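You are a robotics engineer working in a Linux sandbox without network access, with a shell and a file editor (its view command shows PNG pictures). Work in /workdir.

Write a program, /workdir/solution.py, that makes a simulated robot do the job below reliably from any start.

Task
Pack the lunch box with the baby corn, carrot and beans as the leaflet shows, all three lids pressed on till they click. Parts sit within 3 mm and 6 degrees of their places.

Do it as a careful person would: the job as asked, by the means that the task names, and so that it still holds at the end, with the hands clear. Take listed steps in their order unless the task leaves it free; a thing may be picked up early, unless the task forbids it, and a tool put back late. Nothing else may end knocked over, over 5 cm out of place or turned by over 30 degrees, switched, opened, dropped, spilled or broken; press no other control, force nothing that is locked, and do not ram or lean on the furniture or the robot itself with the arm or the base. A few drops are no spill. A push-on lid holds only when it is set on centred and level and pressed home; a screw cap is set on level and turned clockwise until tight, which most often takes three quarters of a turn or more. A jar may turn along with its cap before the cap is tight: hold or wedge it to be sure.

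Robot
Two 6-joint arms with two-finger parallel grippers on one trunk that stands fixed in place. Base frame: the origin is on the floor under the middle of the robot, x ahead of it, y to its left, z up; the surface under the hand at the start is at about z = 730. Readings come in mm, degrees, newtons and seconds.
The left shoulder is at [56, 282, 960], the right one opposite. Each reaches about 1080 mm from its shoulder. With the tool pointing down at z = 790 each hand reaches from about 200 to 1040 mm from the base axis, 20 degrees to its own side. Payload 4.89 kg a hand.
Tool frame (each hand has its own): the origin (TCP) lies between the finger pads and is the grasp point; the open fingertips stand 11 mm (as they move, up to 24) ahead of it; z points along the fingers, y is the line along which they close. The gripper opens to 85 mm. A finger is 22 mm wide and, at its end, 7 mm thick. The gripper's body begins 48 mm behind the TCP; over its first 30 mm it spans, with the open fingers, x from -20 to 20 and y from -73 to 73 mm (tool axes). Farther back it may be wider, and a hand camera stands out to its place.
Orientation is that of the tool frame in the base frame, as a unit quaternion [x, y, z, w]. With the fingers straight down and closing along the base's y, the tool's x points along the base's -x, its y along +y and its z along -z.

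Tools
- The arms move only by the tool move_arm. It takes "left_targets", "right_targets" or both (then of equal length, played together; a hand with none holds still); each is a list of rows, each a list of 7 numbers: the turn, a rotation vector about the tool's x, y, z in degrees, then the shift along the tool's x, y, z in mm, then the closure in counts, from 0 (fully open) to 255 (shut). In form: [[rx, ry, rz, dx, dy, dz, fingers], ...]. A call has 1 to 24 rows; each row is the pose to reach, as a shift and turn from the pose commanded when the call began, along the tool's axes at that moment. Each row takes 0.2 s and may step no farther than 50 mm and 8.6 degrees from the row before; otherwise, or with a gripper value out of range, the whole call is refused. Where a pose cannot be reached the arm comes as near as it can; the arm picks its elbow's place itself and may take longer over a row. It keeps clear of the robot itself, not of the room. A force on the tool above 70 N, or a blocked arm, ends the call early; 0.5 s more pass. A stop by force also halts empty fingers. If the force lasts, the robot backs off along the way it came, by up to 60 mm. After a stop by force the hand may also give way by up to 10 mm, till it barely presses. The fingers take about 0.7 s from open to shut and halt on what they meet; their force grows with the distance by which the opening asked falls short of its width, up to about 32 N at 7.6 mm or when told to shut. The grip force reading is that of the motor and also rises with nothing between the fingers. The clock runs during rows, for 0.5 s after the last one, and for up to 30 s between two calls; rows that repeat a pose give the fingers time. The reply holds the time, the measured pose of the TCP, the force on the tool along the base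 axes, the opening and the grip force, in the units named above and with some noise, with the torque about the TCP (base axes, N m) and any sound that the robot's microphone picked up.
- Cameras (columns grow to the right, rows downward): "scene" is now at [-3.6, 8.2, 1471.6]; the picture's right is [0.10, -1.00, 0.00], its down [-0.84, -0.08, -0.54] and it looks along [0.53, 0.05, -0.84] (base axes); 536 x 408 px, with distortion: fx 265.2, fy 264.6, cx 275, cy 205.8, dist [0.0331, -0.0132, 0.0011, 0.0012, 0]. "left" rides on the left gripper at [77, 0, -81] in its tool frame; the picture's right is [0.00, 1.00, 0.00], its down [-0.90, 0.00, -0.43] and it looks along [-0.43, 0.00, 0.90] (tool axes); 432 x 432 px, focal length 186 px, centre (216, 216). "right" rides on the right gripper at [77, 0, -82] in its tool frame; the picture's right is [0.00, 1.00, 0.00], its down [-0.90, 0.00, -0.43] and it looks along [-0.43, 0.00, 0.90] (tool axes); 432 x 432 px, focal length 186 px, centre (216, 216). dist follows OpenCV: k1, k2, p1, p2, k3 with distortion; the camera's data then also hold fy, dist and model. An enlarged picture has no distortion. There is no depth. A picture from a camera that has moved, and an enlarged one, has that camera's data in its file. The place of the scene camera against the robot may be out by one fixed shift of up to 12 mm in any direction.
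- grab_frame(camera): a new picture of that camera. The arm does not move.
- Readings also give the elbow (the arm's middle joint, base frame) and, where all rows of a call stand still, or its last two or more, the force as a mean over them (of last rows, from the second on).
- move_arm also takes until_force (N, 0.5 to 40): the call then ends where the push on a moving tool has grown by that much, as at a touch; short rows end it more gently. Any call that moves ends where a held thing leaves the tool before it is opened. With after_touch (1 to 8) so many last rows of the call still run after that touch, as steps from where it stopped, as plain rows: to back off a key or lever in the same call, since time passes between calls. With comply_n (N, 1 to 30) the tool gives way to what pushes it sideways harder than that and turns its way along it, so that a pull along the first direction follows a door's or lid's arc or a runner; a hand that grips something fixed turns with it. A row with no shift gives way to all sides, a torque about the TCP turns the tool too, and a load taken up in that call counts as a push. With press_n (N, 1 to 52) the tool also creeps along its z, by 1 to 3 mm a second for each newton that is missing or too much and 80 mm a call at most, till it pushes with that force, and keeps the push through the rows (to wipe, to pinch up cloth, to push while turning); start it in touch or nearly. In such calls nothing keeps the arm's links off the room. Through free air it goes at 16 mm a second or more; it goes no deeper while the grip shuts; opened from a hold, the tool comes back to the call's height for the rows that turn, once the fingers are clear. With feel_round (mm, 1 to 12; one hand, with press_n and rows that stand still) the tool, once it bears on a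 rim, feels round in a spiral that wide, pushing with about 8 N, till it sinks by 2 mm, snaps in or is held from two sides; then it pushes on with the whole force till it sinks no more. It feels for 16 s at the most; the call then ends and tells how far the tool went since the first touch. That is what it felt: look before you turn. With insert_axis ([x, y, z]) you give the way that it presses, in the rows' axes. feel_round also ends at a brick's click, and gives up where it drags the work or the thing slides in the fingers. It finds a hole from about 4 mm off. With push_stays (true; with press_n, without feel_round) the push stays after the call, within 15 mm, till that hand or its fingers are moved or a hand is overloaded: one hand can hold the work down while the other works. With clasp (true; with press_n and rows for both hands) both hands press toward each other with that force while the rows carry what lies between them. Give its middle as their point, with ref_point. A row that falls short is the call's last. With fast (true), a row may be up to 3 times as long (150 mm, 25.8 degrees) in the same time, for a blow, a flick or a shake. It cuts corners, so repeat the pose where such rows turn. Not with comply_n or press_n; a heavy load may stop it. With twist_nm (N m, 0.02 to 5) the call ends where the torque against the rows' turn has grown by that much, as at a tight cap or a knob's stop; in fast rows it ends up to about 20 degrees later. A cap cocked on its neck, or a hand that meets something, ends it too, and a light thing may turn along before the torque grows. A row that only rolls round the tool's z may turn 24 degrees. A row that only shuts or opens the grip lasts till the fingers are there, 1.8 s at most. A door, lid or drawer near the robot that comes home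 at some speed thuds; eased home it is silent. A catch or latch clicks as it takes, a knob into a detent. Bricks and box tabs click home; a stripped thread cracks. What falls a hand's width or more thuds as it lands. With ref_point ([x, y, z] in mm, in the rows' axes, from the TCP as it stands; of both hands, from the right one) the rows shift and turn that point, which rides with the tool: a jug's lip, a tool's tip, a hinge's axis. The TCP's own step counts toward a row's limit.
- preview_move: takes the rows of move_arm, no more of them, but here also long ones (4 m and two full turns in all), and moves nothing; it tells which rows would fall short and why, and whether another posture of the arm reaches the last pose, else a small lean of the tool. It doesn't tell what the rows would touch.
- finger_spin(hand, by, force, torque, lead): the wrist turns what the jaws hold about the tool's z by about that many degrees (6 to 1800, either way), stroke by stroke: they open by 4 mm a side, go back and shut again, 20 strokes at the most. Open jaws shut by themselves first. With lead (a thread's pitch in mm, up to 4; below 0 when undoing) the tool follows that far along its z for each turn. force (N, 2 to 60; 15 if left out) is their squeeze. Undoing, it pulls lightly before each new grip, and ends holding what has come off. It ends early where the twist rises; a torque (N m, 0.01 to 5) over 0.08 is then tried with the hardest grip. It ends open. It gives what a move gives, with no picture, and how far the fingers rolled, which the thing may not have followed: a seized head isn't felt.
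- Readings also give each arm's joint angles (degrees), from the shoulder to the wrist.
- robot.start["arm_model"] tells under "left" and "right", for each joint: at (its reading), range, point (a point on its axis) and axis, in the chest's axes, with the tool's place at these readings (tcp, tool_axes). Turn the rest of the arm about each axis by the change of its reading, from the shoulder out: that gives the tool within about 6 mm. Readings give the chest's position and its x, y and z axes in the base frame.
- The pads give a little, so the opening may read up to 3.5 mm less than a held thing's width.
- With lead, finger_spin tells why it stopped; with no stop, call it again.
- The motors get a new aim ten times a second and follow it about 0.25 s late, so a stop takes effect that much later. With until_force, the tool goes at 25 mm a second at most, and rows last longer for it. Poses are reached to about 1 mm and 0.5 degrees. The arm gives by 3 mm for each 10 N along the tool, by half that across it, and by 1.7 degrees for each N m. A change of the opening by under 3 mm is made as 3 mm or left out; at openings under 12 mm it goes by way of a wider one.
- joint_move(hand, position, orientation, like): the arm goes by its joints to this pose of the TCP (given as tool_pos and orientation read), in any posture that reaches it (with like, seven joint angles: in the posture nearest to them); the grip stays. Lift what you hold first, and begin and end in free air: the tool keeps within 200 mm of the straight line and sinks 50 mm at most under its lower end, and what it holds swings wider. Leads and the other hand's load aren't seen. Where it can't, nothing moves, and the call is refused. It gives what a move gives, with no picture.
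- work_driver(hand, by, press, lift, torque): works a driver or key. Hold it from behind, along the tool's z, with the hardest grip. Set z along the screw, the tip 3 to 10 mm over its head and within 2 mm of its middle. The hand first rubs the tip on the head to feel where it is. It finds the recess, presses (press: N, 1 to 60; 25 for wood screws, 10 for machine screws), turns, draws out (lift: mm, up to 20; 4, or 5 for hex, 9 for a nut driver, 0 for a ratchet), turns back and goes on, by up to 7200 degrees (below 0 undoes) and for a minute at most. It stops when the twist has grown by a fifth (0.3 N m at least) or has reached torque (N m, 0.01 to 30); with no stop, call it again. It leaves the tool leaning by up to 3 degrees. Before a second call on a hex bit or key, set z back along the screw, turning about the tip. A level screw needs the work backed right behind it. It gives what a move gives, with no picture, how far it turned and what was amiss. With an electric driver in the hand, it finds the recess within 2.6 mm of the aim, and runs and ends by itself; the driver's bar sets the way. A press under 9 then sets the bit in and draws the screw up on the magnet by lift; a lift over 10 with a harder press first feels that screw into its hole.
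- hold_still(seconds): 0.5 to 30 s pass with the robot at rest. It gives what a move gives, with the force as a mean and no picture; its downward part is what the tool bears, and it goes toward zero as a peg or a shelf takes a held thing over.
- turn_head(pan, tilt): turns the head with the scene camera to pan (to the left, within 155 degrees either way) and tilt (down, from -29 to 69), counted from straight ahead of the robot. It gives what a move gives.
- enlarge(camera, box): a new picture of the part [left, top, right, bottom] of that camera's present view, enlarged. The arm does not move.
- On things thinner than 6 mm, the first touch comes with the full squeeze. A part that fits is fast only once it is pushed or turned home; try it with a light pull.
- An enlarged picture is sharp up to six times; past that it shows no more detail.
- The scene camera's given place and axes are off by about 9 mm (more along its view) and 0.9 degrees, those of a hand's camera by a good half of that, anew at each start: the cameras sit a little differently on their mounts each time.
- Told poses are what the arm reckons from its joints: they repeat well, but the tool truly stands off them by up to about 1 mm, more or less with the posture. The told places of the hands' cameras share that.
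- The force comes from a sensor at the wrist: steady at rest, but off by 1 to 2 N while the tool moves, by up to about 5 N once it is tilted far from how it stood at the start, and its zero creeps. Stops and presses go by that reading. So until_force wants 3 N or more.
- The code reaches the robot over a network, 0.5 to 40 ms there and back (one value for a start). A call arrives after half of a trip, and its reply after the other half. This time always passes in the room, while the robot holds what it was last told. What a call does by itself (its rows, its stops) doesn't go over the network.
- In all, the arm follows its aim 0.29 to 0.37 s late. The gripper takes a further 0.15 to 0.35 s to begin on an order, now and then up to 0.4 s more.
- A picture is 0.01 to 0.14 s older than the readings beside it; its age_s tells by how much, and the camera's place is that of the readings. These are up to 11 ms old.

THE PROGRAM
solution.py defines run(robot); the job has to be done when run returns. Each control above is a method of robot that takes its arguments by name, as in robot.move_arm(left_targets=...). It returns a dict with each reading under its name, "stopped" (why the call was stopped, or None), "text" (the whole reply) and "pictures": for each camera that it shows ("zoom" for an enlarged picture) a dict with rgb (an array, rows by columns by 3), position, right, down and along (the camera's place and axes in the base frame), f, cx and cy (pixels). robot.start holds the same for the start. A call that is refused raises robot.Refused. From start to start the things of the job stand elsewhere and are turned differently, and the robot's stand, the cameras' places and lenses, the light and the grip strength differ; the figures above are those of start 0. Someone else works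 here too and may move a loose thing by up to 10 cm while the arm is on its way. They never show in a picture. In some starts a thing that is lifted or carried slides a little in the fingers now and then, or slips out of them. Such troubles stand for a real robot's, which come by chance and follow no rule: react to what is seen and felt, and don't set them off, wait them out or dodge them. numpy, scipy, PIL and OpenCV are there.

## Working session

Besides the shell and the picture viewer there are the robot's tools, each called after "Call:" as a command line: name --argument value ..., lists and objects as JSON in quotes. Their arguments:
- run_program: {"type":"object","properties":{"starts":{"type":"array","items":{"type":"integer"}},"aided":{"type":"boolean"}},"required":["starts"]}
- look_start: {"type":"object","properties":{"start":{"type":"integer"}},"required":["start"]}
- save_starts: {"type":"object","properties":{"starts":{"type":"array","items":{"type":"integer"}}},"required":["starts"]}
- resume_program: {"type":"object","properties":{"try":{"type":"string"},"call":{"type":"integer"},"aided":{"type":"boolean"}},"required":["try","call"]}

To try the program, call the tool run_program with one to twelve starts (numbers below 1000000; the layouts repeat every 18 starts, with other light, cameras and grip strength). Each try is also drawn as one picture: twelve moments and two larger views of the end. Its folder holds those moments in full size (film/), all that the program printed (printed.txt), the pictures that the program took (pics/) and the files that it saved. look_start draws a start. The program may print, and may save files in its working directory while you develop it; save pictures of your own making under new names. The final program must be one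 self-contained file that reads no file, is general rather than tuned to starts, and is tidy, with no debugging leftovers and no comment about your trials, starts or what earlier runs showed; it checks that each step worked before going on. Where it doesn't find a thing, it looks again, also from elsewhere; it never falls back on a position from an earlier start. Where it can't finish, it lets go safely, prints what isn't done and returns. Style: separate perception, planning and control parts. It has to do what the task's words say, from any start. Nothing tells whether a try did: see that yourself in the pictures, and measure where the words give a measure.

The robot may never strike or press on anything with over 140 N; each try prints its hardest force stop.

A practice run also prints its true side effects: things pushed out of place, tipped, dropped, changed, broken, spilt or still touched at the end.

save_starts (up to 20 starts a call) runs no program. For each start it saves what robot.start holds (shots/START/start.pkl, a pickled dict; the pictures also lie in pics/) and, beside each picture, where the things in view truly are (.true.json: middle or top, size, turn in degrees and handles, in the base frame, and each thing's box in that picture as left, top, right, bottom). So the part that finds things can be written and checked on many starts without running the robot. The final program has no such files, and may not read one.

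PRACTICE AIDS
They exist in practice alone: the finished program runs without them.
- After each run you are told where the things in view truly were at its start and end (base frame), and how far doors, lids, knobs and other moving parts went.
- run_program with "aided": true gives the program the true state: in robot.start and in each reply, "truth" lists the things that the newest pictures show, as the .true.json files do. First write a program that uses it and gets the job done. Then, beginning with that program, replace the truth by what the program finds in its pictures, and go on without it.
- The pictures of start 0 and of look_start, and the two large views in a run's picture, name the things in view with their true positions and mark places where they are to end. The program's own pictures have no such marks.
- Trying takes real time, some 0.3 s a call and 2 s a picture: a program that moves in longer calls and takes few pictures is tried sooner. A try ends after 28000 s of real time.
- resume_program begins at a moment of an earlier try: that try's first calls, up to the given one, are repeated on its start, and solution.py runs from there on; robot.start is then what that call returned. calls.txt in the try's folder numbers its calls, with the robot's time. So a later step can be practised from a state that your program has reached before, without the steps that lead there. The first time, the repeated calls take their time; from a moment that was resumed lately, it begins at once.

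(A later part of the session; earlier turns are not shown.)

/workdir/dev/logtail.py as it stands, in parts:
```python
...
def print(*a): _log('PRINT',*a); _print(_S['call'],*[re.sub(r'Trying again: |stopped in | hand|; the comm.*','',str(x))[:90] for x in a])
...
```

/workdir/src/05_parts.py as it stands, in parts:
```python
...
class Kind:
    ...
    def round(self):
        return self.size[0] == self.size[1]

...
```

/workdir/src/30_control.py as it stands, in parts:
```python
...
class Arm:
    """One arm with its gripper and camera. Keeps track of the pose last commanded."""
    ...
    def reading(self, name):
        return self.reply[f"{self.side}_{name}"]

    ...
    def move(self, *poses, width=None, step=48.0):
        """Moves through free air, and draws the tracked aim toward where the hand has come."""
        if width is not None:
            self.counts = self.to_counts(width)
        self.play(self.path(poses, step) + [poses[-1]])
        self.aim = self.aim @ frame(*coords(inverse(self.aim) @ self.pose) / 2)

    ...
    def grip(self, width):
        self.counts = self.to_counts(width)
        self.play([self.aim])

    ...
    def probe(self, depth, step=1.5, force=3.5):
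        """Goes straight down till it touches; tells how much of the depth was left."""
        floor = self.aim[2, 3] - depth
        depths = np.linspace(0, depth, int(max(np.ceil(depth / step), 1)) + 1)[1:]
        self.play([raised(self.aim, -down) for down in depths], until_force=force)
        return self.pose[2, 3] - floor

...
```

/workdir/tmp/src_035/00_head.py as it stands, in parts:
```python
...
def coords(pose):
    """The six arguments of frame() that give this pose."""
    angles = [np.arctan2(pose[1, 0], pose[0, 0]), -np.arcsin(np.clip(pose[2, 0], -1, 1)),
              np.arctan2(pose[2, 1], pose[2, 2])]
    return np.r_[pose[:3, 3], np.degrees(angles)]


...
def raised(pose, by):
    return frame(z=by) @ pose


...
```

```bash
cd /workdir && cat src/10_perception*
```

```text
# -------------------------------------------------------------------------------- perception

# For each tint: how much of it a colour holds, a damping for dark colours, and the share of
# the brightness from which a colour counts as that tint.
TINTS = {
    "teal": (lambda r, g, b: np.minimum(g, b) - r, 40, 0.11),
    "deep teal": (lambda r, g, b: np.maximum(np.minimum(g, b) - r, 0.1 * g), 5, 0.3),
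    "pale teal": (lambda r, g, b: g - r, 10, 0.08),
    "green": (lambda r, g, b: np.minimum(2.2 * g - 2 * r, g - b), 15, 0.28),
    "yellow": (lambda r, g, b: g - b - np.maximum(r - g, 2 * (g - r) - 0.1 * g), 40, 0.11),
    "orange": (lambda r, g, b: np.minimum(g - b, r - g), 100, 0.15),
    "red": (lambda r, g, b: r - 2 * g + b, 30, 0.30),
    "white": (lambda r, g, b: np.minimum(r, b) - 0.7 * np.maximum(r, g), 100, 0.08),
    "wood": (lambda r, g, b: r - g, 10, 0.13),
}
BOARD_COLOUR = np.array([1.0, 0.774, 0.644])    # under white light
RIM_WIDTH = 3.0
SURE_FIT, GOOD_FIT, FAIR_FIT = 0.72, 0.55, 0.42    # shares of an outline that a picture bears out


def tint_score(colours, tint, burnt_out=0.0):
    """About +1 for colours of this tint, 0 at its border and -1 or less for others.

    The tints of food fade where a picture is overexposed; they score at least `burnt_out` there.
    """
    amount, damping, border = TINTS[tint]
    red, green, blue = np.moveaxis(colours, -1, 0)
    score = amount(red, green, blue) / (colours.max(-1) + damping) / border - 1
    if tint in ("yellow", "orange", "green"):
        faded = (green > 250) & (blue < 240) if tint == "green" else (red > 248) & (green > 205)
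        score = np.where(faded, np.maximum(score, burnt_out), score)
    return score


def camera_pose(picture):
    left, _, right = np.linalg.svd(np.transpose([picture[k] for k in ("right", "down", "along")]))
    pose = frame(*picture["position"])
    pose[:3, :3] = left @ right
    return pose


class View:
    """A picture with the place of its camera: a mount on a carrier, which is the hand."""

    def __init__(self, picture, carrier, mount, gains=1.0):
        self.image = np.minimum(picture["rgb"] * gains / np.min(gains), 255).astype(np.float32)
        self.focal = picture["f"]
        self.centre = np.array([picture["cx"], picture["cy"]]) - 0.5
        self.carrier = carrier
        self.camera = carrier @ mount
        self.hidden = np.zeros(self.image.shape[:2], np.uint8)

    def project(self, points):
        """The pixels of these points, and the size of a pixel there in mm."""
        local = (np.asarray(points) - self.camera[:3, 3]) @ self.camera[:3, :3]
        grain = np.maximum(local[..., 2], 1.0) / self.focal
        return local[..., :2] / grain[..., None] + self.centre, grain

    def window(self, points):
        """The square part of the picture that holds these points; None if that is all of it."""
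        size = len(self.image)
        pixels = np.clip(self.project(points)[0], 0, size)
        side = int(max(np.ptp(pixels, axis=0).max(), size / 6))
        left, top = np.clip((pixels.min(0) + pixels.max(0) - side) / 2, 0, size - side).astype(int).tolist()
        return [left, top, left + side, top + side] if side < 0.92 * size else None

    def hide(self, points):
        """Marks what lies within the outline of these points as not to be looked at."""
        pixels = np.clip(self.project(points)[0], -2e4, 2e4).astype(np.int32)
        cv2.fillConvexPoly(self.hidden, cv2.convexHull(pixels), 1)

    def sample(self, pixels):
        """The colours at a grid of pixels, and which of them can be seen."""
        u, v = np.moveaxis(pixels.astype(np.float32), -1, 0)
        colours = cv2.remap(self.image, u, v, cv2.INTER_LINEAR, borderMode=cv2.BORDER_REPLICATE)
        return colours, cv2.remap(self.hidden, u, v, cv2.INTER_NEAREST, borderValue=1) == 0

    def plan_view(self, pose, half, cell):
        """The square round a pose's origin as seen down its z: columns along x, rows along y."""
        steps = np.arange(-round(half / cell), round(half / cell) + 1) * cell
        x, y = np.meshgrid(steps, steps)
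        return self.sample(self.project(apply(pose, np.dstack([x, y, 0 * x])))[0])


def block_matches(layer, length, width):
    """How well, and at which yaw, a block of this size in cells stands out at each cell."""
    size, middle = layer.shape[::-1], ((len(layer) - 1) / 2,) * 2
    length, width = int(length) | 1, int(width) | 1
    best, best_yaw = np.full(layer.shape, -1.0, np.float32), np.zeros(layer.shape)
    for yaw in np.arange(0, 180, np.clip(50 * width / length, 2, 5)):
        spin = cv2.getRotationMatrix2D(middle, yaw, 1)
        spun = cv2.warpAffine(layer, spin, size)
        half = cv2.blur(spun, (length // 2 | 1, width))
        side, end = cv2.blur(spun, (length, 3)), cv2.blur(spun, (3, width))
        inside = np.minimum(np.roll(half, length // 4, 1), np.roll(half, -(length // 4), 1))
        around = [np.roll(side, sign * (width // 2 + 5), 0) for sign in (1, -1)]
        around += [np.roll(end, sign * (length // 2 + 5), 1) for sign in (1, -1)]
        match = inside - (np.max(around, 0) + np.mean(around, 0)) / 2
        match = cv2.warpAffine(match, spin, size, flags=cv2.INTER_LINEAR | cv2.WARP_INVERSE_MAP)
        best_yaw[match > best] = yaw
        best = np.maximum(best, match)
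    return best, best_yaw


def ring_matches(colours, seen, radius):
    """How well a thin, bright, closed ring of about this radius in cells lies round each cell."""
    light = np.log(colours.min(-1) + 20)
    ridges = cv2.morphologyEx(light, cv2.MORPH_TOPHAT, np.ones((5, 5)))
    ridges = np.clip(ridges / 0.15 - 0.2, 0, 1) * seen
    y, x = np.mgrid[-20:21, -20:21]
    band = np.clip(1 - (np.hypot(x, y) / radius - 0.93) ** 2 / 0.13, 0, 1)
    sector = np.floor(np.arctan2(y, x) / np.pi * 6) % 12
    arcs = [cv2.filter2D(ridges, -1, band * (sector == k) / radius) for k in range(12)]
    return cv2.blur(np.minimum(np.sort(arcs, 0)[:4], 1).mean(0), (3, 3)), np.zeros(light.shape)


def detect(view, kind, around, half, count):
    """Rough level poses, at the height of `around`, of up to `count` things like this kind."""
    middle, cell = frame(*around[:3, 3]), 1.5
    colours, seen = view.plan_view(raised(middle, kind.shape[:, 2].mean()), half * 1.2 + 60, cell)
    length, width = np.ptp(kind.shape, axis=0)[:2] / cell
    if kind.tint == "rim":
        match, yaws = ring_matches(colours, seen, length / 2)
    else:
        layer = np.clip(0.5 + 1.5 * tint_score(colours, kind.tint), 0, 1) * seen
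        match, yaws = block_matches(layer.astype(np.float32), length, max(width, 3))
    y, x = (np.indices(match.shape) - len(match) // 2) * cell
    match[np.maximum(abs(x), abs(y)) > half] = 0
    poses = []
    while len(poses) < count and match.max() > 0.12:
        peak = np.unravel_index(match.argmax(), match.shape)
        local = frame(x[peak], y[peak], 0, yaws[peak])
        poses.append(middle @ local)
        offsets = abs(apply(inverse(local), np.dstack([x, y, 0 * x])))
        match[(offsets[..., 0] < length * cell * 0.8) & (offsets[..., 1] < width * cell * 0.6 + 4)] = 0
    return poses


def detect_broad(views, kind, around, half):
    """The poses of broad patches with the tint and outline of this kind, the likeliest first."""
    middle, cell = frame(*around[:3, 3]), 3.0
    plans = [view.plan_view(middle, half + kind.size[1] * 0.7, cell) for view in views]
    mask = sum(np.clip(tint_score(colours, kind.tint), -0.3, 0.3) * seen for colours, seen in plans) > 0
    mask = ndimage.binary_opening(ndimage.binary_fill_holes(ndimage.binary_closing(mask)), iterations=4)
    patches = cv2.findContours(mask.astype(np.uint8), cv2.RETR_EXTERNAL, cv2.CHAIN_APPROX_SIMPLE)[0]
    fits = []
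    for centre, (across, along), yaw in map(cv2.minAreaRect, patches):
        if min(across, along) * cell > 0.8 * kind.size[0]:
            x, y = (np.array(centre) - len(mask) // 2) * cell
            rough = middle @ frame(x, y, 0, wrapped(yaw + 90 * (across > along), 180))
            fits.append(fit(kind, rough, views, (30, 30, *kind.spread), (24.0, 16.0, 8.0, 4.0, 2.0)))
    return [pose for pose, quality in sorted(fits, key=lambda f: -f[1]) if quality > 0.4]


def outline(view, kind, pose):
    """Points of a thing, in its own frame, along its outline, and the outward ways in the picture."""
    pixels = view.project(apply(pose, kind.shape))[0]
    corners = cv2.convexHull(pixels.astype(np.float32), returnPoints=False)[:, 0]
    points, normals = [], []
    for a, b in zip(corners, np.roll(corners, -1)):
        du, dv = pixels[b] - pixels[a]
        length = np.hypot(du, dv) + 1e-9
        count = int(np.clip(0.45 * length ** 0.75, 1, 120))
        shares = (np.arange(count)[:, None] + 0.5) / count
        points.append(kind.shape[a] + shares * (kind.shape[b] - kind.shape[a]))
        normals.append(np.tile([dv / length, -du / length], (count, 1)))
    return np.vstack(points), np.vstack(normals)


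class Trace:
    """The edges that a view shows within `reach` mm of a thing's supposed outline."""

    def __init__(self, view, kind, pose, reach):
        points, normals = outline(view, kind, pose)
        pixels, grain = view.project(apply(pose, points))
        margin = RIM_WIDTH / 2 if kind.tint == "rim" else 0.0
        stride = np.maximum((reach + margin) / grain / 14, 0.4)[:, None] * normals
        steps = np.arange(-20, 21)
        lines = pixels[:, None] + stride[:, None] * steps[:, None]
        samples = [view.sample(lines + (shift * normals[:, ::-1] * [1, -1])[:, None])
                   for shift in (-1, 0, 1)]
        colours = np.mean([sample[0] for sample in samples], 0)
        seen = samples[1][1][:, 12:29].all(1)
        step_mm = np.linalg.norm(stride, axis=1) * grain
        if kind.tint == "rim":
            strength = sharp = self.rim_strength(colours, margin / step_mm)
        else:
            score = tint_score(colours, kind.tint, burnt_out=0.45)
            strength, sharp = self.fall(np.clip(score, -1.5, 0.8)), self.fall(score)
        within = abs(steps) * step_mm[:, None] <= np.maximum(reach, 2 * grain)[:, None]
        peak = (strength * within * (1 - (steps / 24) ** 2)).argmax(1)
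        rows = np.arange(len(peak))
        weights = (np.maximum(sharp, 0) * (abs(steps - steps[peak, None]) <= 4)) ** 3 + 1e-12
        offsets = np.clip(weights @ steps / weights.sum(1), steps[peak] - 4, steps[peak] + 4)
        found = seen & (strength[rows, peak] > 0.035)
        self.view, self.visible = view, int(seen.sum())
        self.points, self.normals = points[found], normals[found]
        self.pixels = (pixels + stride * offsets[:, None])[found]
        blurred = kind.dim_foot & (points[:, 2] < kind.shape[:, 2].max() - 0.5)
        self.doubt = (np.hypot(0.5, 0.25 / grain) * np.where(blurred, 4, 1))[found]

    @staticmethod
    def fall(values):
        return -ndimage.gaussian_filter1d(values, 1.5, axis=1, order=1, mode="nearest")

    def rim_strength(self, colours, half_width):
        """High where the light rises half a rim before and falls half a rim after."""
        fall = self.fall(np.log(colours.min(-1) + 20))
        rows, columns = np.indices(fall.shape)
        after, before = (np.maximum(sign * ndimage.map_coordinates(
            fall, [rows, columns + sign * half_width[:, None]], order=1), 0) for sign in (1, -1))
        return 4 * np.sqrt((after + 0.001) * (before + 0.001))

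    def misses(self, pose):
        """How far each edge lies off the outline at this pose, in units of its uncertainty."""
        pixels = self.view.project(apply(pose, self.points))[0]
        return ((pixels - self.pixels) * self.normals).sum(1) / self.doubt


def adjust(misses, start, spread):
    """The values, expected within `spread` of zero, that make the misses least."""
    spread = np.asarray(spread, float)
    free = spread > 0

    def filled(values):
        full = np.zeros(len(spread))
        full[free] = values
        return full

    def costs(values):
        miss = misses(filled(values))
        return np.r_[np.sign(miss) * np.sqrt(np.log1p(miss ** 2 / 3) / 2), values / spread[free]]

    return filled(least_squares(costs, start[free], x_scale=spread[free], max_nfev=25).x)


def agreement(traces, pose):
    """The share of the visible outline that fits this pose, in the view that fits worst."""
    shares = [[(abs(trace.misses(pose)) < 2.5).sum() / max(trace.visible, 15) for trace in group]
              for _, group in groupby(traces, key=lambda trace: trace.view)]
    return min(0.7 * max(share) + 0.3 * min(share) for share in shares)


def fit(kind, guess, views, spread=None, reaches=(7.0, 4.0, 2.0, 1.2)):
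    """The pose near a guess at which a thing's outline fits the views, and how well it does."""
    spread = (20, 20, *kind.spread) if spread is None else spread
    change = np.zeros(6)
    for reach in reaches:
        traces = [Trace(view, part, guess @ frame(*change), reach)
                  for view in views for part in (kind, kind.fringe) if part]
        change = adjust(lambda values: np.concatenate(
            [trace.misses(guess @ frame(*values)) for trace in traces]) / reach, change, spread)
    pose = guess @ frame(*change)
    return pose, agreement(traces, pose)


def ways_to_lie(kind):
    """Changes to a rough level pose from which to begin fitting."""
    if kind is POT:
        return [frame()] + [frame(z=-4, yaw=yaw, pitch=22) for yaw in (0, 90, 180, 270)]
    shifts = (0, 9, -9) if kind.size[0] > 150 else (0,)
    return [frame(shift, yaw=yaw) for shift in shifts for yaw in np.arange(0, kind.period, 180)]


def recognise(kind, rough, views, spread=None):
    """The best fit over the ways in which a thing may lie."""
    return max((fit(kind, rough @ way, views, spread) for way in ways_to_lie(kind)), key=lambda f: f[1])


def identify(kind, rough, views, spread=None):
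    """Recognises a thing in sharp views; the fit is worthless if another food fits better."""
    pose, quality = recognise(kind, rough, views, spread)
    for rival in FOODS if kind.food else ():
        lying = raised(levelled(pose), (rival.size[2] - kind.size[2]) / 2)
        if rival is not kind and recognise(rival, lying, views, spread)[1] > quality:
            return pose, 0.0
    return pose, quality


def find_row(views, kind, middle):
    """The poses of the pieces that lie flat, side by side, round a pose; the plainest first."""
    askew = np.degrees(kind.girth / kind.size[0])
    fits = [fit(kind, middle @ frame(0, y, 0, yaw), views[-1:], (10, 10, 0, 15, 0, 0), (6.0, 3.0, 1.2))
            for y in np.linspace(-1.5, 1.5, 9) * kind.girth for yaw in (0, askew, -askew)]
    poses = []
    for pose, quality in sorted(fits, key=lambda f: -f[1]):
        beside = [abs((inverse(other) @ pose)[1, 3]) / kind.girth for other in (middle, *poses)]
        if quality > 0.35 and beside[0] < 1.65 and min(beside[1:], default=1) > 0.75:
            poses.append(pose)
    return [pose for pose in poses if fit(kind, pose, views, (5, 5, 8, 2, 0, 0))[0][2, 3] < pose[2, 3] + 5]


def calibrate(views, mount, box):
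    """The camera's true mount and the box's pose from several views, and how well they fit."""
    def box_at(values):
        for view in views:
            view.camera = view.carrier @ mount @ frame(*values[6:])
        return box @ frame(*values[:6])

    def misses(values):
        pose = box_at(values)
        return np.concatenate([trace.misses(pose) for trace in traces]) / reach

    change = np.zeros(12)
    for reach in (14.0, 8.0, 4.0, 2.0, 1.2):
        traces = [Trace(view, BOX, box_at(change), reach) for view in views]
        change = adjust(misses, change, (30, 30, 0.1, 10, 0, 0, 6, 6, 15, 0.7, 0.7, 0.7))
    return mount @ frame(*change[6:]), box_at(change), agreement(traces, box_at(change))


def face_box(views, box):
    """The box's pose, turned so that the wall before the pot's pocket lies on its -y side."""
    def ridge(view, pose):
        x, y = np.meshgrid(np.arange(-40.0, 40.0), PARTITION_Y + np.array([-3, 0, 3]))
        colours, seen = view.sample(view.project(apply(pose, np.dstack([x, y, 0 * x + 12])))[0])
        before, top, behind = np.log(colours.sum(-1) + 30)
        return np.clip(np.minimum(top - before, top - behind), 0, 0.2) @ seen.all(0)

    return max(box, box @ HALF_TURN, key=lambda pose: sum(ridge(view, pose) for view in views))


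def rough_balance(picture):
    """Gains that make the brighter half of a picture nearly grey."""
    colours = picture["rgb"].reshape(-1, 3) + 1.0
    colours = colours[colours.min(1) >= np.median(colours.min(1))]
    gains = 1 / np.median(colours / colours[:, :1], 0)
    return gains / gains.mean()


def white_balance(views, box):
    """Gains that give the board round the box the colour that it has under white light."""
    around = apply(box, [slab(BOX.size[0] + gap, BOX.size[1] + gap, -22, -22, 60)
                         for gap in range(70, 110, 4)])
    samples = [view.sample(view.project(around)[0]) for view in views]
    colours = np.vstack([colours[seen] for colours, seen in samples]) + 1
    gains = BOARD_COLOUR / np.median(colours / colours[:, :1], 0)
    return gains / gains.mean()


def finger_shapes(width):
    """Points round each finger and its links, in the hand's frame."""
    inner, tip = width / 2 - 1, fingertip(width) + 1.5
    section = [(12.5, inner, -tip), (12.5, inner + 10, -tip), (14, inner + 18, 12 - tip),
               (12.5, inner, 38 - tip), (21, inner + 36, 48 - tip), (21, inner + 36, 75)]
    finger = np.array([(sign * x, y, z) for x, y, z in section for sign in (1, -1)])
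    return [finger, finger * [1, -1, 1], slab(44, 90, 44, 75)]


def fingertip(width):
    """How far the fingertips stand ahead of the grasp point at this opening."""
    return float(np.interp(width, [0, 20, 41, 60, 85], [24.3, 24, 22, 18.5, 11]))
```

```bash
cd /workdir && cat dev/logtail.py dev/exp_div.py; cat sec.sh; ls runs | tail -12
```

```text
# ===== development logging =====
import sys as _sys, pickle as _pickle, traceback as _tb, time as _time
_L=open('log.txt','w'); _VIEWS=[]; _FITS=[]; _S={'call':0,'clock':0,'truth':None,'pic':None}
_N={'baby corn':'baby corn cob','carrot':'carrot baton','bean':'trimmed bean','chopstick':'short chopstick','box lid':'lunch box lid','box':'lunch box'}
def _r(a,n=1): return np.round(np.asarray(a,float),n).tolist()
def _log(*a): _L.write(f"[{_S['call']} {_S['clock']:.0f}s] "+' '.join(map(str,a))+'\n'); _L.flush()
def _who(d=2):
    f=_sys._getframe(d); o=[]
    while f and f.f_code.co_name not in('run','fill','pack'):
        if not f.f_code.co_name.startswith(('<','_')) and f.f_code.co_name!='play': o.append(f.f_code.co_name)
        f=f.f_back
    return '/'.join(o[::-1])
_print=print
def print(*a): _log('PRINT',*a); _print(_S['call'],*[re.sub(r'Trying again: |stopped in | hand|; the comm.*','',str(x))[:90] for x in a])
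class _Proxy:
    def __init__(s,r): s._r=r; s.start=r.start; s.Refused=r.Refused
    def __getattr__(s,n):
        def _f(**k):
            _S['call']+=1; r=getattr(s._r,n)(**k); _S['clock']=r.get('clock',_S['clock'])
            if r.get('pictures'): _S['truth']=r.get('truth'); _S['pic']=list(r['pictures'].values())[0]
            if n=='move_arm':
                h='left' if 'left_targets' in k else 'right'; ex=[x[:150] for x in r['text'].split('\n') if x.startswith('heard') or 'reach' in x]
                T=frame(*r[h+'_tool_pos']); T[:3,:3]=Rotation.from_quat(r[h+'_orientation']).as_matrix()
                _log('  ',h[0],_who(),len(k[h+'_targets']),_r(coords(T@UPRIGHT)),'F',r[h+'_ft_force'],'T',r[h+'_torque'],'w',r[h+'_gripper_width'],r[h+'_gripper_force'],(r['stopped'] or '')[:75],*ex)
            elif n=='preview_move' and 'every row is in' not in r['text']: _log('   preview',r['text'][:150].replace('\n',' '))
            return r
        return _f
_view=Arm.view
def _v(s,points=None):
    v=_view(s,points); v.id=len(_VIEWS); v.truth=_S['truth']; p=dict(_S['pic']); p['rgb']=cv2.imencode('.png',p['rgb'],[cv2.IMWRITE_PNG_COMPRESSION,1])[1]
    _VIEWS.append(dict(pic=p,carrier=v.carrier,mount=s.mount,told=s.told_mount,gains=s.gains,width=s.width,truth=v.truth,who=_who(),call=_S['call'],side=s.side,held=s.held and (s.held.kind.name,s.held.pose))); return v
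Arm.view=_v
def _wrap(name):
    f=globals()[name]
    def _g(kind,guess,views,*a,**k):
        p,q=f(kind,guess,views,*a,**k); w=_who()
        if 'recognise' in w or 'identify' in w or ('find_row' in w and len(a)>1) or not hasattr(views[0],'id'): return p,q
        T=[t for t in views[-1].truth or [] if t['name']==_N.get(kind.name,kind.name)]; t=min(T,key=lambda t:np.linalg.norm(p[:3,3]-t['centre'])) if T else None
        _FITS.append(dict(f=name,kind=kind.name+'_flat'*(kind is FLAT_DIVIDER),guess=guess,views=[v.id for v in views],hidden=[np.packbits(v.hidden) for v in views],args=a,kw=k,pose=p,q=q,who=w,truth=t,call=_S['call']))
        if ('sightings' not in w or q>.55) and 'find_row' not in w: _log(name,f'#{len(_FITS)-1}',w,kind.name,_r(coords(p)),'d',_r(coords(inverse(guess)@p)),'q',round(float(q),2),*(['ERR',_r(p[:3,3]-t['centre']),t['yaw'],t['tilt']] if t else []))
        return p,q
    globals()[name]=_g
_wrap('fit'); _wrap('recognise'); _wrap('identify')
_cal=calibrate
def calibrate(views,mount,box):
    m,b,q=_cal(views,mount,box); _log('CAL',_r(coords(inverse(mount)@m),2),_r(coords(b),2),round(q,2)); return m,b,q
_settle=Arm.settle
def _st(s,goal,*a):
    c=_S['call']; m=coords(inverse(goal)@s.pose); _settle(s,goal,*a); _log('SETTLE',_S['call']-c,_r(m,2),_r(coords(inverse(goal)@s.pose),2))
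Arm.settle=_st
_note=Scout.note
def _nt(s,kind,found):
    _note(s,kind,found); _log('NOTE',kind.name,[_r(coords(t.pose)[:4],0) for t in s.layout.lying(kind)],'of',[(_r(t.pose[:2,3],0),round(float(t.quality),2)) for t in sorted(found,key=lambda f:-f.quality)])
Scout.note=_nt
_cg=Packer.choose_grasp
def _c(s,arm,thing,place):
    g=_cg(s,arm,thing,place); _log('GRASP',thing.kind.name,_r(coords(thing.pose)),'hold',_r(coords(hold_of(thing,g.hand))),g.opening,round(g.cost,1)); return g
Packer.choose_grasp=_c
_fill=Packer.fill
def _fl(s,place):
    _log('=====',place.kind.name,_r(coords(place.pose)[:4])); r=_fill(s,place)
    _log('PLACED',place.kind.name,place in s.layout.packed and _r(coords(s.layout.error(place))))
Packer.fill=_fl
_pn=plan_nudge
def plan_nudge(kind,layout,fussy):
    k=_pn(kind,layout,fussy); T=[t for t in _S['truth'] or [] if t['name']==_N.get(kind.name) and apart(frame(*t['centre']),layout.middle(kind))<40]
    _log('ROW',kind.name,f'v{len(_VIEWS)-1}',[_r(coords(layout.error(p))[[0,1,3]]) for p in layout.filled(kind)],'true',[(_r(apply(inverse(layout.middle(kind)),t['centre'])),t['yaw'],t['tilt']) for t in T],*([('ROLL' if k.bears else 'PUSH'),k.opening,_r(coords(k.start)),_r(coords(k.end))] if k else [])); return k
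_pr=plan_release
def plan_release(hand,*a):
    p=_pr(hand,*a); _log('RELEASE',_r([*(p[:3,3]-hand[:3,3]),coords(p)[4]])); return p
_run=run
def run(robot):
    try: _run(_Proxy(robot))
    except Exception: _log(_tb.format_exc()); _print(_tb.format_exc()[-400:])
    finally: _pickle.dump(dict(views=_VIEWS,fits=_FITS),open('log.pkl','wb')); _log('END cpu',_time.process_time())

# ===== experiment: mishaps with the dividers, then the corn =====
_E={'n':0}
SEED=0; _ALL=list(LEAFLET); del LEAFLET[5:]
_survey=Scout.survey
def _sv(s):
    _E['rng']=np.random.default_rng(int(s.robot.start['pictures']['left']['rgb'].sum())+SEED); _E['tip']=_E['rng'].random()<.5
    keep=list(LEAFLET); LEAFLET[:]=_ALL; _survey(s); LEAFLET[:]=keep; _print('tip' if _E['tip'] else 'thick')
Scout.survey=_sv
_ho=holds_on
def holds_on(thing): return [(p,g,c-2*(thing.kind.girth-g)*(_E['tip'] and thing.kind is CORN and g<20)) for p,g,c in _ho(thing)]
_fetch=Packer.fetch
def _ft(s,place):
    _fetch(s,place); arm=s.arms.active; rng=_E['rng']
    if place.kind is DIVIDER and place not in _E:
        _E[place]=1
        if rng.random()<.3:
            a=rng.choice([-30,-15,-6,6,15,30]); _print('TURN',a); h=arm.held; arm.let_go(8); piv=arm.aim@frame(z=-14)
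            arm.move(raised(piv@frame(pitch=a)@inverse(piv)@arm.aim,4)); arm.grip(0); arm.take(h); arm.move(arm.aloft(arm.aim)); arm.move(levelled(arm.aim))
        else:
            t=rng.uniform(.1,.9); a=coords(arm.aloft(arm.aim)); b=coords(s.goal(arm,place,arm.held.pose)[0]); b[2]=a[2]; b[3]=a[3]+wrapped(b[3]-a[3]); c=a+(b-a)*t; c[5]=rng.choice([-14,14])
            _print('DROP',round(t,2)); arm.travel(frame(*c)); h=arm.held; arm.let_go(10); arm.grip(0); arm.held=h; raise Setback('dropped')
Packer.fetch=_ft
#!/bin/bash
# sec.sh run from to : log lines for calls from..to, compact
awk -v a=$2 -v b=$3 '{n=substr($1,2)+0; if(n>=a&&n<=b)print}' /workdir/runs/$1/log.txt | sed -E 's/ [0-9]+s\]/]/; s/stopped in row ([0-9]+) \([a-z]+ hand\): the force on the tool changed.*/TOUCH\1/; s/-0\.0\b/0/g; s/\.0\b//g; s/, /,/g; s/  +/ /g; s/(fetch|put|finish)\///; s/\/move//' | cut -c1-${4:-170}
035_start111
036_start100
037_start106
038_start0
039_start0
039_start1
039_start2
039_start3
039_start4
039_start5
039_start6
039_start7
```

```bash
cd /workdir && for i in 0 1 5 6; do echo == $i; grep -nE "PRINT|GRASP divider" runs/039_start$i/log.txt | cut -c1-200 | head -14; done
```

```text
== 0
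123:[108 96s] GRASP divider [597.1, -95.0, 757.5, 89.9, -0.0, 0.0] hold [0.0, 0.0, -23.7, 0.0, -0.0, 0.0] 15.6 -6.5
130:[114 108s] PRINT Trying again: dropped
144:[130 115s] GRASP divider [477.3, 7.8, 748.3, 49.8, 1.0, -2.0] hold [-24.0, 0.0, -23.3, -180.0, 0.0, 0.0] 43.0 -4.0
150:[135 128s] PRINT Trying again: the fingers missed the divider
164:[151 141s] GRASP divider [596.3, 55.3, 757.5, 90.2, -0.0, 0.0] hold [0.0, 0.0, -23.7, -180.0, -0.0, 0.0] 15.6 -6.5
203:[185 185s] GRASP divider [476.5, 8.3, 748.4, 50.0, 0.9, -5.6] hold [-30.0, 0.0, -22.4, -180.0, -0.0, -0.0] 35.0 0.2
209:[190 199s] PRINT Trying again: the fingers missed the divider
222:[205 211s] GRASP divider [476.3, 8.4, 748.3, 50.4, 0.9, -5.1] hold [-30.0, 0.0, -22.5, -180.0, 0.0, 0.0] 35.0 0.5
228:[210 223s] PRINT Trying again: the fingers missed the divider
240:[224 234s] GRASP divider [476.3, 8.4, 748.4, 50.4, 0.7, -5.5] hold [-30.0, 0.0, -22.4, -180.0, -0.0, -0.0] 35.0 1.0
246:[229 246s] PRINT Trying again: the fingers missed the divider
258:[243 256s] GRASP divider [476.0, 8.6, 748.5, 50.4, 1.1, -5.5] hold [-30.0, 0.0, -22.4, -180.0, 0.0, 0.0] 35.0 1.3
264:[248 269s] PRINT Trying again: the fingers missed the divider
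363:[349 344s] GRASP divider [476.5, 8.5, 748.6, 50.1, 0.9, -4.0] hold [-30.0, 0.0, -22.8, -180.0, -0.0, -0.0] 35.0 0.0
== 1
101:[86 89s] GRASP divider [646.8, 4.7, 757.5, 90.1, -0.0, 0.0] hold [-0.0, 0.0, -23.7, -180.0, -0.0, 0.0] 15.6 -6.5
108:[92 101s] PRINT Trying again: dropped
122:[108 108s] GRASP divider [625.7, -0.8, 749.8, 91.2, -0.2, -25.5] hold [-36.0, 0.0, -17.2, -180.0, -0.0, -0.0] 43.0 0.3
127:[112 118s] PRINT Trying again: the fingers missed the divider
142:[129 130s] GRASP divider [646.9, -144.6, 757.5, 90.1, -0.0, 0.0] hold [-0.0, 0.0, -23.7, 0.0, -0.0, 0.0] 15.6 -6.5
185:[167 178s] GRASP divider [623.8, -0.4, 743.8, 89.7, -0.0, 0.0] hold [-36.0, 0.0, -22.1, -180.0, -0.0, 0.0] 43.0 -1.3
191:[172 191s] PRINT Trying again: the fingers missed the divider
204:[187 202s] GRASP divider [623.8, -0.4, 743.8, 89.9, -0.0, 0.0] hold [-36.0, 0.0, -22.1, -180.0, -0.0, 0.0] 43.0 -1.3
210:[192 216s] PRINT Trying again: the fingers missed the divider
224:[208 228s] GRASP divider [624.1, -0.2, 743.8, 90.3, -0.0, 0.0] hold [-36.0, 0.0, -22.1, -180.0, -0.0, 0.0] 43.0 -1.0
230:[213 241s] PRINT Trying again: the fingers missed the divider
250:[233 270s] PRINT Trying again: the fingers could not get at the divider
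272:[255 299s] PRINT Trying again: the fingers could not get at the divider
294:[277 329s] PRINT Trying again: the fingers could not get at the divider
== 5
101:[87 89s] GRASP divider [746.9, 55.3, 757.5, 90.0, -0.0, 0.0] hold [0.0, 0.0, -23.7, -180.0, -0.0, 0.0] 15.6 -6.5
108:[93 102s] PRINT Trying again: dropped
142:[133 114s] GRASP divider [654.7, 41.3, 775.6, 156.0, 31.2, -13.3] hold [-34.1, 0.0, -20.8, -180.0, -0.0, -0.0] 43.0 -4.0
147:[137 122s] PRINT Trying again: the fingers missed the divider
162:[154 134s] GRASP divider [747.0, -94.7, 757.5, 89.9, -0.0, 0.0] hold [0.0, 0.0, -23.7, 0.0, -0.0, 0.0] 15.6 -6.5
186:[173 175s] PRINT Trying again: the divider does not go in
209:[190 208s] PRINT Trying again: the divider does not go in
217:[197 224s] PRINT Trying again: the divider has to be taken afresh
230:[212 236s] GRASP divider [652.0, 200.8, 757.5, 134.7, -0.0, 0.0] hold [-0.0, 0.0, -23.7, -180.0, -0.0, 0.0] 15.6 -6.5
256:[233 279s] PRINT Trying again: the divider does not go in
279:[250 312s] PRINT Trying again: the divider does not go in
287:[257 328s] PRINT Trying again: the divider has to be taken afresh
299:[271 336s] GRASP divider [652.3, 200.8, 757.5, 134.3, -0.0, 0.0] hold [0.0, 0.0, -23.7, -180.0, -0.0, 0.0] 15.6 -6.5
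323:[290 376s] PRINT Trying again: the divider does not go in
== 6
95:[80 88s] GRASP divider [596.8, 5.1, 757.5, 90.1, -0.0, 0.0] hold [0.0, 0.0, -23.7, -180.0, -0.0, 0.0] 15.6 -6.5
102:[86 100s] PRINT Trying again: dropped
115:[101 106s] GRASP divider [568.5, -5.5, 743.8, 94.6, -0.0, 0.0] hold [-36.0, 0.0, -23.9, -180.0, -0.0, 0.0] 38.0 -3.5
120:[105 114s] PRINT Trying again: the fingers missed the divider
134:[121 127s] GRASP divider [597.5, -145.1, 757.5, 89.9, -0.0, 0.0] hold [0.0, 0.0, -23.7, 0.0, -0.0, 0.0] 15.6 -6.5
139:[125 136s] PRINT Trying again: stopped in row 6 (right hand): the held thing left the tool; the commanded pose is now the measured one
152:[140 142s] GRASP divider [597.6, -145.7, 757.5, 89.9, -0.0, 0.0] hold [0.0, 0.0, -23.7, 0.0, -0.0, 0.0] 15.6 -6.5
188:[171 180s] GRASP divider [569.4, -6.1, 743.8, 94.3, -0.0, 0.0] hold [-36.0, 0.0, -23.9, -180.0, -0.0, 0.0] 38.0 -3.5
194:[176 193s] PRINT Trying again: the fingers missed the divider
207:[191 204s] GRASP divider [569.3, -6.1, 743.8, 94.1, -0.0, 0.0] hold [-36.0, 0.0, -23.9, -180.0, -0.0, 0.0] 38.0 -3.5
213:[196 217s] PRINT Trying again: the fingers missed the divider
226:[211 228s] GRASP divider [553.6, 19.7, 743.8, 92.6, -0.0, 0.0] hold [-30.0, 0.0, -23.9, 0.0, -0.0, 0.0] 43.0 -4.7
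231:[215 236s] PRINT Trying again: the fingers missed the divider
244:[230 243s] GRASP divider [553.7, 19.5, 743.8, 92.6, -0.0, 0.0] hold [-30.0, 0.0, -23.9, 0.0, -0.0, 0.0] 43.0 -4.7
```

```bash
cd /workdir && ./sec.sh 039_start6 205 236 220; echo; ./sec.sh 039_start0 125 136 220; echo; ./sec.sh 039_start1 160 173 220
```

```text
[205] identify #186 inspect/sight/matches divider [534.4,5.1,757.5,83.7,0,-0.2] d [-9.7,5.2,0,-8,0,-0.2] q 0.31 ERR [-18.6,-14.9,13.5] 116 90
[206] identify #187 inspect/sight/matches divider [565.2,-6.9,757.5,100.1,0,0] d [-0.5,4.2,0,6,0,0] q 0.07 ERR [12.2,-26.9,13.5] 116 90
[207] identify #188 inspect/sight/matches divider [554,20,743.3,93.1,-1.1,0.1] d [2.1,0.3,-0.5,3.1,-1.1,0.1] q 1 ERR [1,0,-0.7] 116 90
[209] r inspect/travel 4 [554.2,19.6,844.6,93.1,0.4,0.3] F [-0.6,-0.2,0.6] T [0.04,-0.1,-0.01] w 85.1 0.1 
[210] fit #189 inspect divider [553.6,19.7,745,92.6,0.8,0.6] d [-0.3,0.4,1.8,-0.4,1.9,0.6] q 1 ERR [0.6,-0.3,1] 116 90
[210] recognise #190 inspect divider [553.6,19.7,745,92.6,0.8,0.6] d [-0.3,0.4,1.8,-0.4,0.8,0.6] q 1 ERR [0.6,-0.3,1] 116 90
[211] GRASP divider [553.6,19.7,743.8,92.6,0,0] hold [-30,0,-23.9,0,0,0] 43 -4.7
[212] r travel 7 [552.1,50.2,795.6,92.6,-0.2,0] F [0,0,0.6] T [0.01,0.01,-0.01] w 43.2 0 
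[213] r probe 7 [552.2,50.2,767.2,92.6,-0.1,0.1] F [-0.5,-0.3,0.2] T [0.07,-0.07,-0.02] w 43.2 0 
[214] r grip 1 [552.3,50.3,769.7,92.6,-0.2,0] F [-1.7,-0.6,5.6] T [0.01,0.01,-0.02] w 19.1 0 
[215] r grip 1 [552.2,50.3,769.9,92.6,-0.1,0.1] F [-0.2,-0.5,-0.3] T [0.09,-0.04,-0.02] w 43.2 0.1 
[215] PRINT Trying again: the fingers missed the divider
[216] r recover 3 [552.2,50.3,769.9,92.6,-0.1,0.1] F [-0.4,-0.4,-0.3] T [0.07,-0.06,-0.01] w 43.2 0 
[217] r recover 4 [551.9,49.7,845.4,92.6,-0.1,0.1] F [0.1,-0.1,-0.2] T [0.02,-0.01,-0.02] w 43.2 0 
[217] ===== divider [0,-10,-2.5,0]
[220] r inspect/travel 5 [482.2,46.6,889.8,92.5,0.3,0] F [0.5,-0.3,-0.3] T [0.06,0.06,-0.01] w 85.1 0 
[222] identify #191 inspect/sight/matches divider [550.9,18.5,757.5,80.9,0,0.1] d [1.8,0.1,0,4.8,0,0.1] q 0.19 ERR [-2.1,-1.5,13.5] 116 90
[223] identify #192 inspect/sight/matches divider [673.8,-62.6,757.5,90.3,0,0] d [1.5,-6.3,0,-1.5,0,0] q 0.51 ERR [120.8,-82.6,13.5] 116 90
[224] identify #193 inspect/sight/matches divider [680.1,-74.5,757.5,68.1,0,0] d [-0.3,1,0,7.7,0,0] q 0.49 ERR [127.1,-94.5,13.5] 116 90
[225] identify #194 inspect/sight/matches divider [557,19.9,757.5,92.5,0,0] d [0,-3.4,0,-0.1,0,0] q 0.49 ERR [4,-0.1,13.5] 116 90
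[226] identify #195 inspect/sight/matches divider [550.2,19.2,753,88.7,8.4,-7.2] d [1,4.9,9.2,-1.3,8.4,-7.2] q 0.96 ERR [-2.8,-0.8,9] 116 90
[228] r inspect/travel 5 [550.4,19.4,844.5,88.7,-0.2,0.1] F [-0.6,0,-1] T [0,-0.1,-0.02] w 85.1 0.1 
[229] fit #196 inspect divider [553.7,19.5,745.3,92.6,0.6,0.5] d [1.6,-2.5,-7.9,2.9,-8.2,7.2] q 0.97 ERR [0.7,-0.5,1.3] 116 90
[229] recognise #197 inspect divider [553.7,19.5,745.3,92.6,0.6,0.5] d [0.4,-3.5,-7.7,3.9,0.6,0.5] q 0.97 ERR [0.7,-0.5,1.3] 116 90
[230] GRASP divider [553.7,19.5,743.8,92.6,0,0] hold [-30,0,-23.9,0,0,0] 43 -4.7
[231] r travel 7 [552.6,50,795.4,92.8,0.2,0] F [-0.1,0.1,-0.1] T [0.01,-0.02,-0.01] w 43.6 0.1 
[232] r probe 7 [552.5,50,767.7,92.8,0.2,0] F [-0.3,0.4,0.2] T [-0.04,-0.05,-0.01] w 43.6 0 
[233] r grip 1 [552.8,50.3,769.7,92.8,0,0] F [-0.2,-0.9,4.5] T [0.1,0.05,-0.01] w 19.1 0.1 
[234] r grip 1 [552.7,50.3,769.7,92.8,0.2,0] F [-0.2,-0.7,-0.5] T [0.11,-0.04,-0.01] w 43.2 0.1 
[234] PRINT Trying again: the fingers missed the divider
[235] r recover 3 [552.8,50.3,769.8,92.8,0.2,0] F [-0.2,-0.5,-0.1] T [0.1,-0.03,-0.02] w 43.2 0 
[236] r recover 4 [552.1,49.6,845.1,92.8,0.2,0] F [0.7,0.2,-0.7] T [-0.01,0.06,-0.02] w 43.2 0.1 
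[236] ===== divider [0,-10,-2.5,0]

[125] identify #193 inspect/sight/matches divider [496.3,-3.1,757.5,12,0,0] d [-1.3,4.5,0,-5.6,0,0] q 0.07 ERR [19.3,-10.1,9.5] -58 90
[126] identify #194 inspect/sight/matches divider [476.9,9,744.9,49.4,-1.3,-1.6] d [-0.2,-0.7,1.1,-0.6,-1.3,-1.6] q 1 ERR [-0.1,2,-3.1] -58 90
[128] r inspect/travel 7 [476.6,9.1,844.7,49.1,0.1,-0.3] F [0.5,0.3,0.6] T [-0.04,0.08,-0.01] w 84.8 0.2 
[129] fit #195 inspect divider [477.3,7.8,748.3,49.8,1,-2] d [-0.6,-1.2,3.3,0.5,2.3,-0.4] q 1 ERR [0.3,0.8,0.3] -58 90
[129] recognise #196 inspect divider [477.3,7.8,748.3,49.8,1,-2] d [-0.6,-1.1,3.3,0.4,1,-2] q 1 ERR [0.3,0.8,0.3] -58 90
[130] GRASP divider [477.3,7.8,748.3,49.8,1,-2] hold [-24,0,-23.3,-180,0,0] 43 -4
[131] r travel 24 [462.7,-10.8,845.2,-130.1,-0.8,-0.1] F [0.1,0.4,0.9] T [-0.05,0.03,0] w 43.2 0.1 
[132] r travel 4 [462.1,-10.9,800.2,-130,-0.9,0] F [0,0.1,0.9] T [0.01,0.03,0.01] w 43.2 0 
[133] r probe 7 [462.4,-10.9,772,-130,-0.9,0] F [0,0.2,1.2] T [-0.01,0,0] w 43.2 0.1 
[134] r grip 1 [462.2,-11,773.7,-129.9,-0.8,-0.1] F [-0.2,0.1,5.9] T [-0.07,0.02,-0.02] w 18.8 0.1 
[135] r grip 1 [462.2,-11,773.9,-130,-0.9,0] F [0.3,0.8,1] T [-0.1,0.06,-0.01] w 43.2 0.1 
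[135] PRINT Trying again: the fingers missed the divider
[136] r recover 3 [462.2,-11,773.9,-130,-0.9,0] F [0.4,0.4,0.9] T [-0.04,0.08,-0.02] w 43.2 0.2 

[160] identify #190 inspect/sight/matches divider [537.9,-76.2,763.5,48.9,0,0] d [2.4,1.2,0,-0.3,0,0] q 0.08 ERR [14.9,-46.2,2.5] -90 0
[161] identify #191 inspect/sight/matches divider [718.7,-90.4,763.5,90.2,0,0] d [0.9,-5.9,0,5.1,0,0] q 0.48 ERR [94.7,-89.4,19.5] 146 90
[162] identify #192 inspect/sight/matches divider [624.8,-0.9,763.5,89.8,0,0] d [-0.1,0.9,0,-1.4,0,0] q 0.48 ERR [0.8,0.1,19.5] 146 90
[163] identify #193 inspect/sight/matches divider [623.6,-0.5,744.4,89.6,0.4,1.3] d [0.3,-0.9,-5.4,-0.4,0.4,1.3] q 1 ERR [-0.4,0.5,0.4] 146 90
[165] r inspect/travel 5 [623.7,-0.8,844.8,89.6,-0.2,0.2] F [0.7,0.4,0.1] T [-0.07,0.09,-0.01] w 85.3 0.1 
[166] fit #194 inspect divider [623.8,-0.4,743.5,89.7,0,0.3] d [0.1,-0.3,-0.9,0.1,-0.3,-0.9] q 1 ERR [-0.2,0.6,-0.5] 146 90
[166] recognise #195 inspect divider [623.8,-0.4,743.5,89.7,0,0.3] d [0.1,-0.2,-0.9,0.1,0,0.3] q 1 ERR [-0.2,0.6,-0.5] 146 90
[167] GRASP divider [623.8,-0.4,743.8,89.7,0,0] hold [-36,0,-22.1,-180,0,0] 43 -1.3
[168] r travel 24 [623.6,-36.7,845.2,-90.2,0,-0.2] F [0,0.1,0.4] T [-0.02,0,0] w 43.3 0.1 
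[169] r travel 4 [623.5,-36.5,794,-90,0,-0.2] F [0.7,-0.1,0.9] T [0.01,0.09,0] w 43.3 0 
[170] r probe 7 [623.6,-36.4,766.3,-90,0,-0.2] F [-0.1,0.5,0] T [-0.08,-0.01,0] w 43.3 0.1 
[171] r grip 1 [624.3,-36,769.2,-90.1,0.1,0.1] F [0.2,-0.7,8.4] T [0.02,0.01,-0.02] w 19.6 0.1 
[172] r grip 1 [624.2,-36,769.5,-90.2,0,-0.2] F [0.3,-0.1,0.2] T [0,0.04,0] w 43.3 0 
[172] PRINT Trying again: the fingers missed the divider
[173] r recover 3 [624.2,-36,769.5,-90.2,0,-0.2] F [-0.1,0.1,0] T [-0.02,0,-0.01] w 43.3 0.1 
```

```bash
cd /workdir && cat build.sh && sed -n 225,236p runs/039_start6/calls.txt | cut -c1-150 && cat > dev/exp_flat.py <<'EOF'

def run(robot):
    arm=Arm(robot,'right'); base=arm.aim
    def say(t): print(t,np.round(coords(arm.pose),1).tolist(),'F',arm.reading('ft_force'),'T',arm.reading('torque'),'w',arm.width,arm.reading('gripper_force'),(arm.reply['stopped'] or '')[:40])
    say('start')
    arm.move(raised(base,6),width=37); say('up')
    arm.probe(12,step=1,force=3.5); say('touch')
    for w in (34,31,28,25):
        arm.grip(w); say(f'grip {w}')
    print(arm.reply['text'][:900])
    arm.move(raised(base,30)); say('lift')
EOF
./build.sh dev/exp_flat.py
```

```text
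#!/bin/bash
# build.sh [dev tails...]
cd /workdir; cat src/*.py "$@" > solution.py && python -m py_compile solution.py && wc -l solution.py
225 241.2 s enlarge
226 241.3 s enlarge
227 241.4 s preview_move
228 243.1 s move_arm
229 243.2 s enlarge
230 243.6 s preview_move
231 246.5 s move_arm
232 248.7 s move_arm
233 250.2 s move_arm
234 251.9 s move_arm
235 253.3 s move_arm
236 254.8 s move_arm
1757 solution.py
```

Call:
resume_program --try "039_start6" --call 232 --aided true

```text
start 6: the program crashed; ended at 249 s after 0 calls; force stops 0; side effects: none; picture: runs/040_start6/film.png
truly, at the start (base frame, mm): divider middle [597.0, 5.0, 757.0], turned 0.0 degrees; divider middle [597.0, -145.0, 757.0], turned 0.0 degrees; baby corn cob middle [701.0, 161.0, 737.0], turned -124.0 degrees; carrot baton middle [411.0, 107.0, 748.0], turned 86.0 degrees; trimmed bean middle [346.0, 159.0, 747.0], turned -44.0 degrees; baby corn cob middle [656.0, -100.0, 749.0], turned 73.0 degrees; carrot baton middle [497.0, 332.0, 748.0], turned 103.0 degrees; trimmed bean middle [601.0, 325.0, 747.0], turned -17.0 degrees; baby corn cob middle [647.0, 24.0, 749.0], turned 123.0 degrees; carrot baton middle [480.0, 111.0, 748.0], turned 82.0 degrees; trimmed bean middle [320.0, 28.0, 735.0], turned 86.0 degrees; sauce pot middle [372.0, -165.0, 753.0], turned 88.0 degrees; short chopstick middle [365.0, -345.0, 754.0], turned -90.0 degrees; short chopstick middle [405.0, -345.0, 754.0], turned -90.0 degrees; sauce pot lid middle [453.0, -320.0, 748.0], turned -90.0 degrees; lunch box lid middle [600.0, -397.0, 752.0], turned 85.0 degrees
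truly, at the end (base frame, mm): divider middle [553.0, 20.0, 744.0], turned 116.0 degrees; divider middle [474.0, -29.0, 761.0], turned -90.0 degrees; baby corn cob middle [701.0, 161.0, 737.0], turned -124.0 degrees; carrot baton middle [411.0, 107.0, 748.0], turned 86.0 degrees; trimmed bean middle [346.0, 159.0, 747.0], turned -44.0 degrees; baby corn cob middle [656.0, -100.0, 749.0], turned 73.0 degrees; carrot baton middle [497.0, 332.0, 748.0], turned 103.0 degrees; trimmed bean middle [601.0, 325.0, 747.0], turned -17.0 degrees; baby corn cob middle [647.0, 24.0, 749.0], turned 123.0 degrees; carrot baton middle [480.0, 111.0, 748.0], turned 83.0 degrees; trimmed bean middle [320.0, 28.0, 735.0], turned 86.0 degrees; sauce pot middle [372.0, -165.0, 753.0], turned 88.0 degrees; short chopstick middle [365.0, -345.0, 754.0], turned -90.0 degrees; short chopstick middle [405.0, -345.0, 754.0], turned -90.0 degrees; sauce pot lid middle [453.0, -320.0, 748.0], turned -90.0 degrees; lunch box lid middle [600.0, -397.0, 752.0], turned 85.0 degrees
Traceback (most recent call last):
  File "solution.py", line 1749, in run
    arm=Arm(robot,'right'); base=arm.aim
  File "solution.py", line 999, in __init__
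    self.picture = robot.start["pictures"][side]
                   ~~~~~~~~~~~~~~~~~~~~~~~^^^^^^
KeyError: 'right'
```

```bash
cd /workdir && cat > dev/resume_head.py <<'EOF'

def _arm(robot,side):
    robot.start.setdefault('pictures',{}); robot.start['pictures'].update(robot.grab_frame(camera=side)['pictures'])
    arm=Arm(robot,side)
    arm.say=lambda t: print(t,np.round(coords(arm.pose),1).tolist(),'F',arm.reading('ft_force'),'T',arm.reading('torque'),'w',arm.width,arm.reading('gripper_force'),(arm.reply['stopped'] or '')[:40])
    return arm
EOF
cat > dev/exp_flat.py <<'EOF'

def run(robot):
    arm=_arm(robot,'right'); base=arm.aim; say=arm.say
    say('start')
    arm.move(raised(base,6),width=37); say('up')
    arm.probe(12,step=1,force=3.5); say('touch')
    for w in (34,31,28,25):
        arm.grip(w); say(f'grip {w}')
    print(arm.reply['text'][-300:])
    arm.move(raised(base,30)); say('lift')
EOF
./build.sh dev/resume_head.py dev/exp_flat.py
```

```text
1762 solution.py
```

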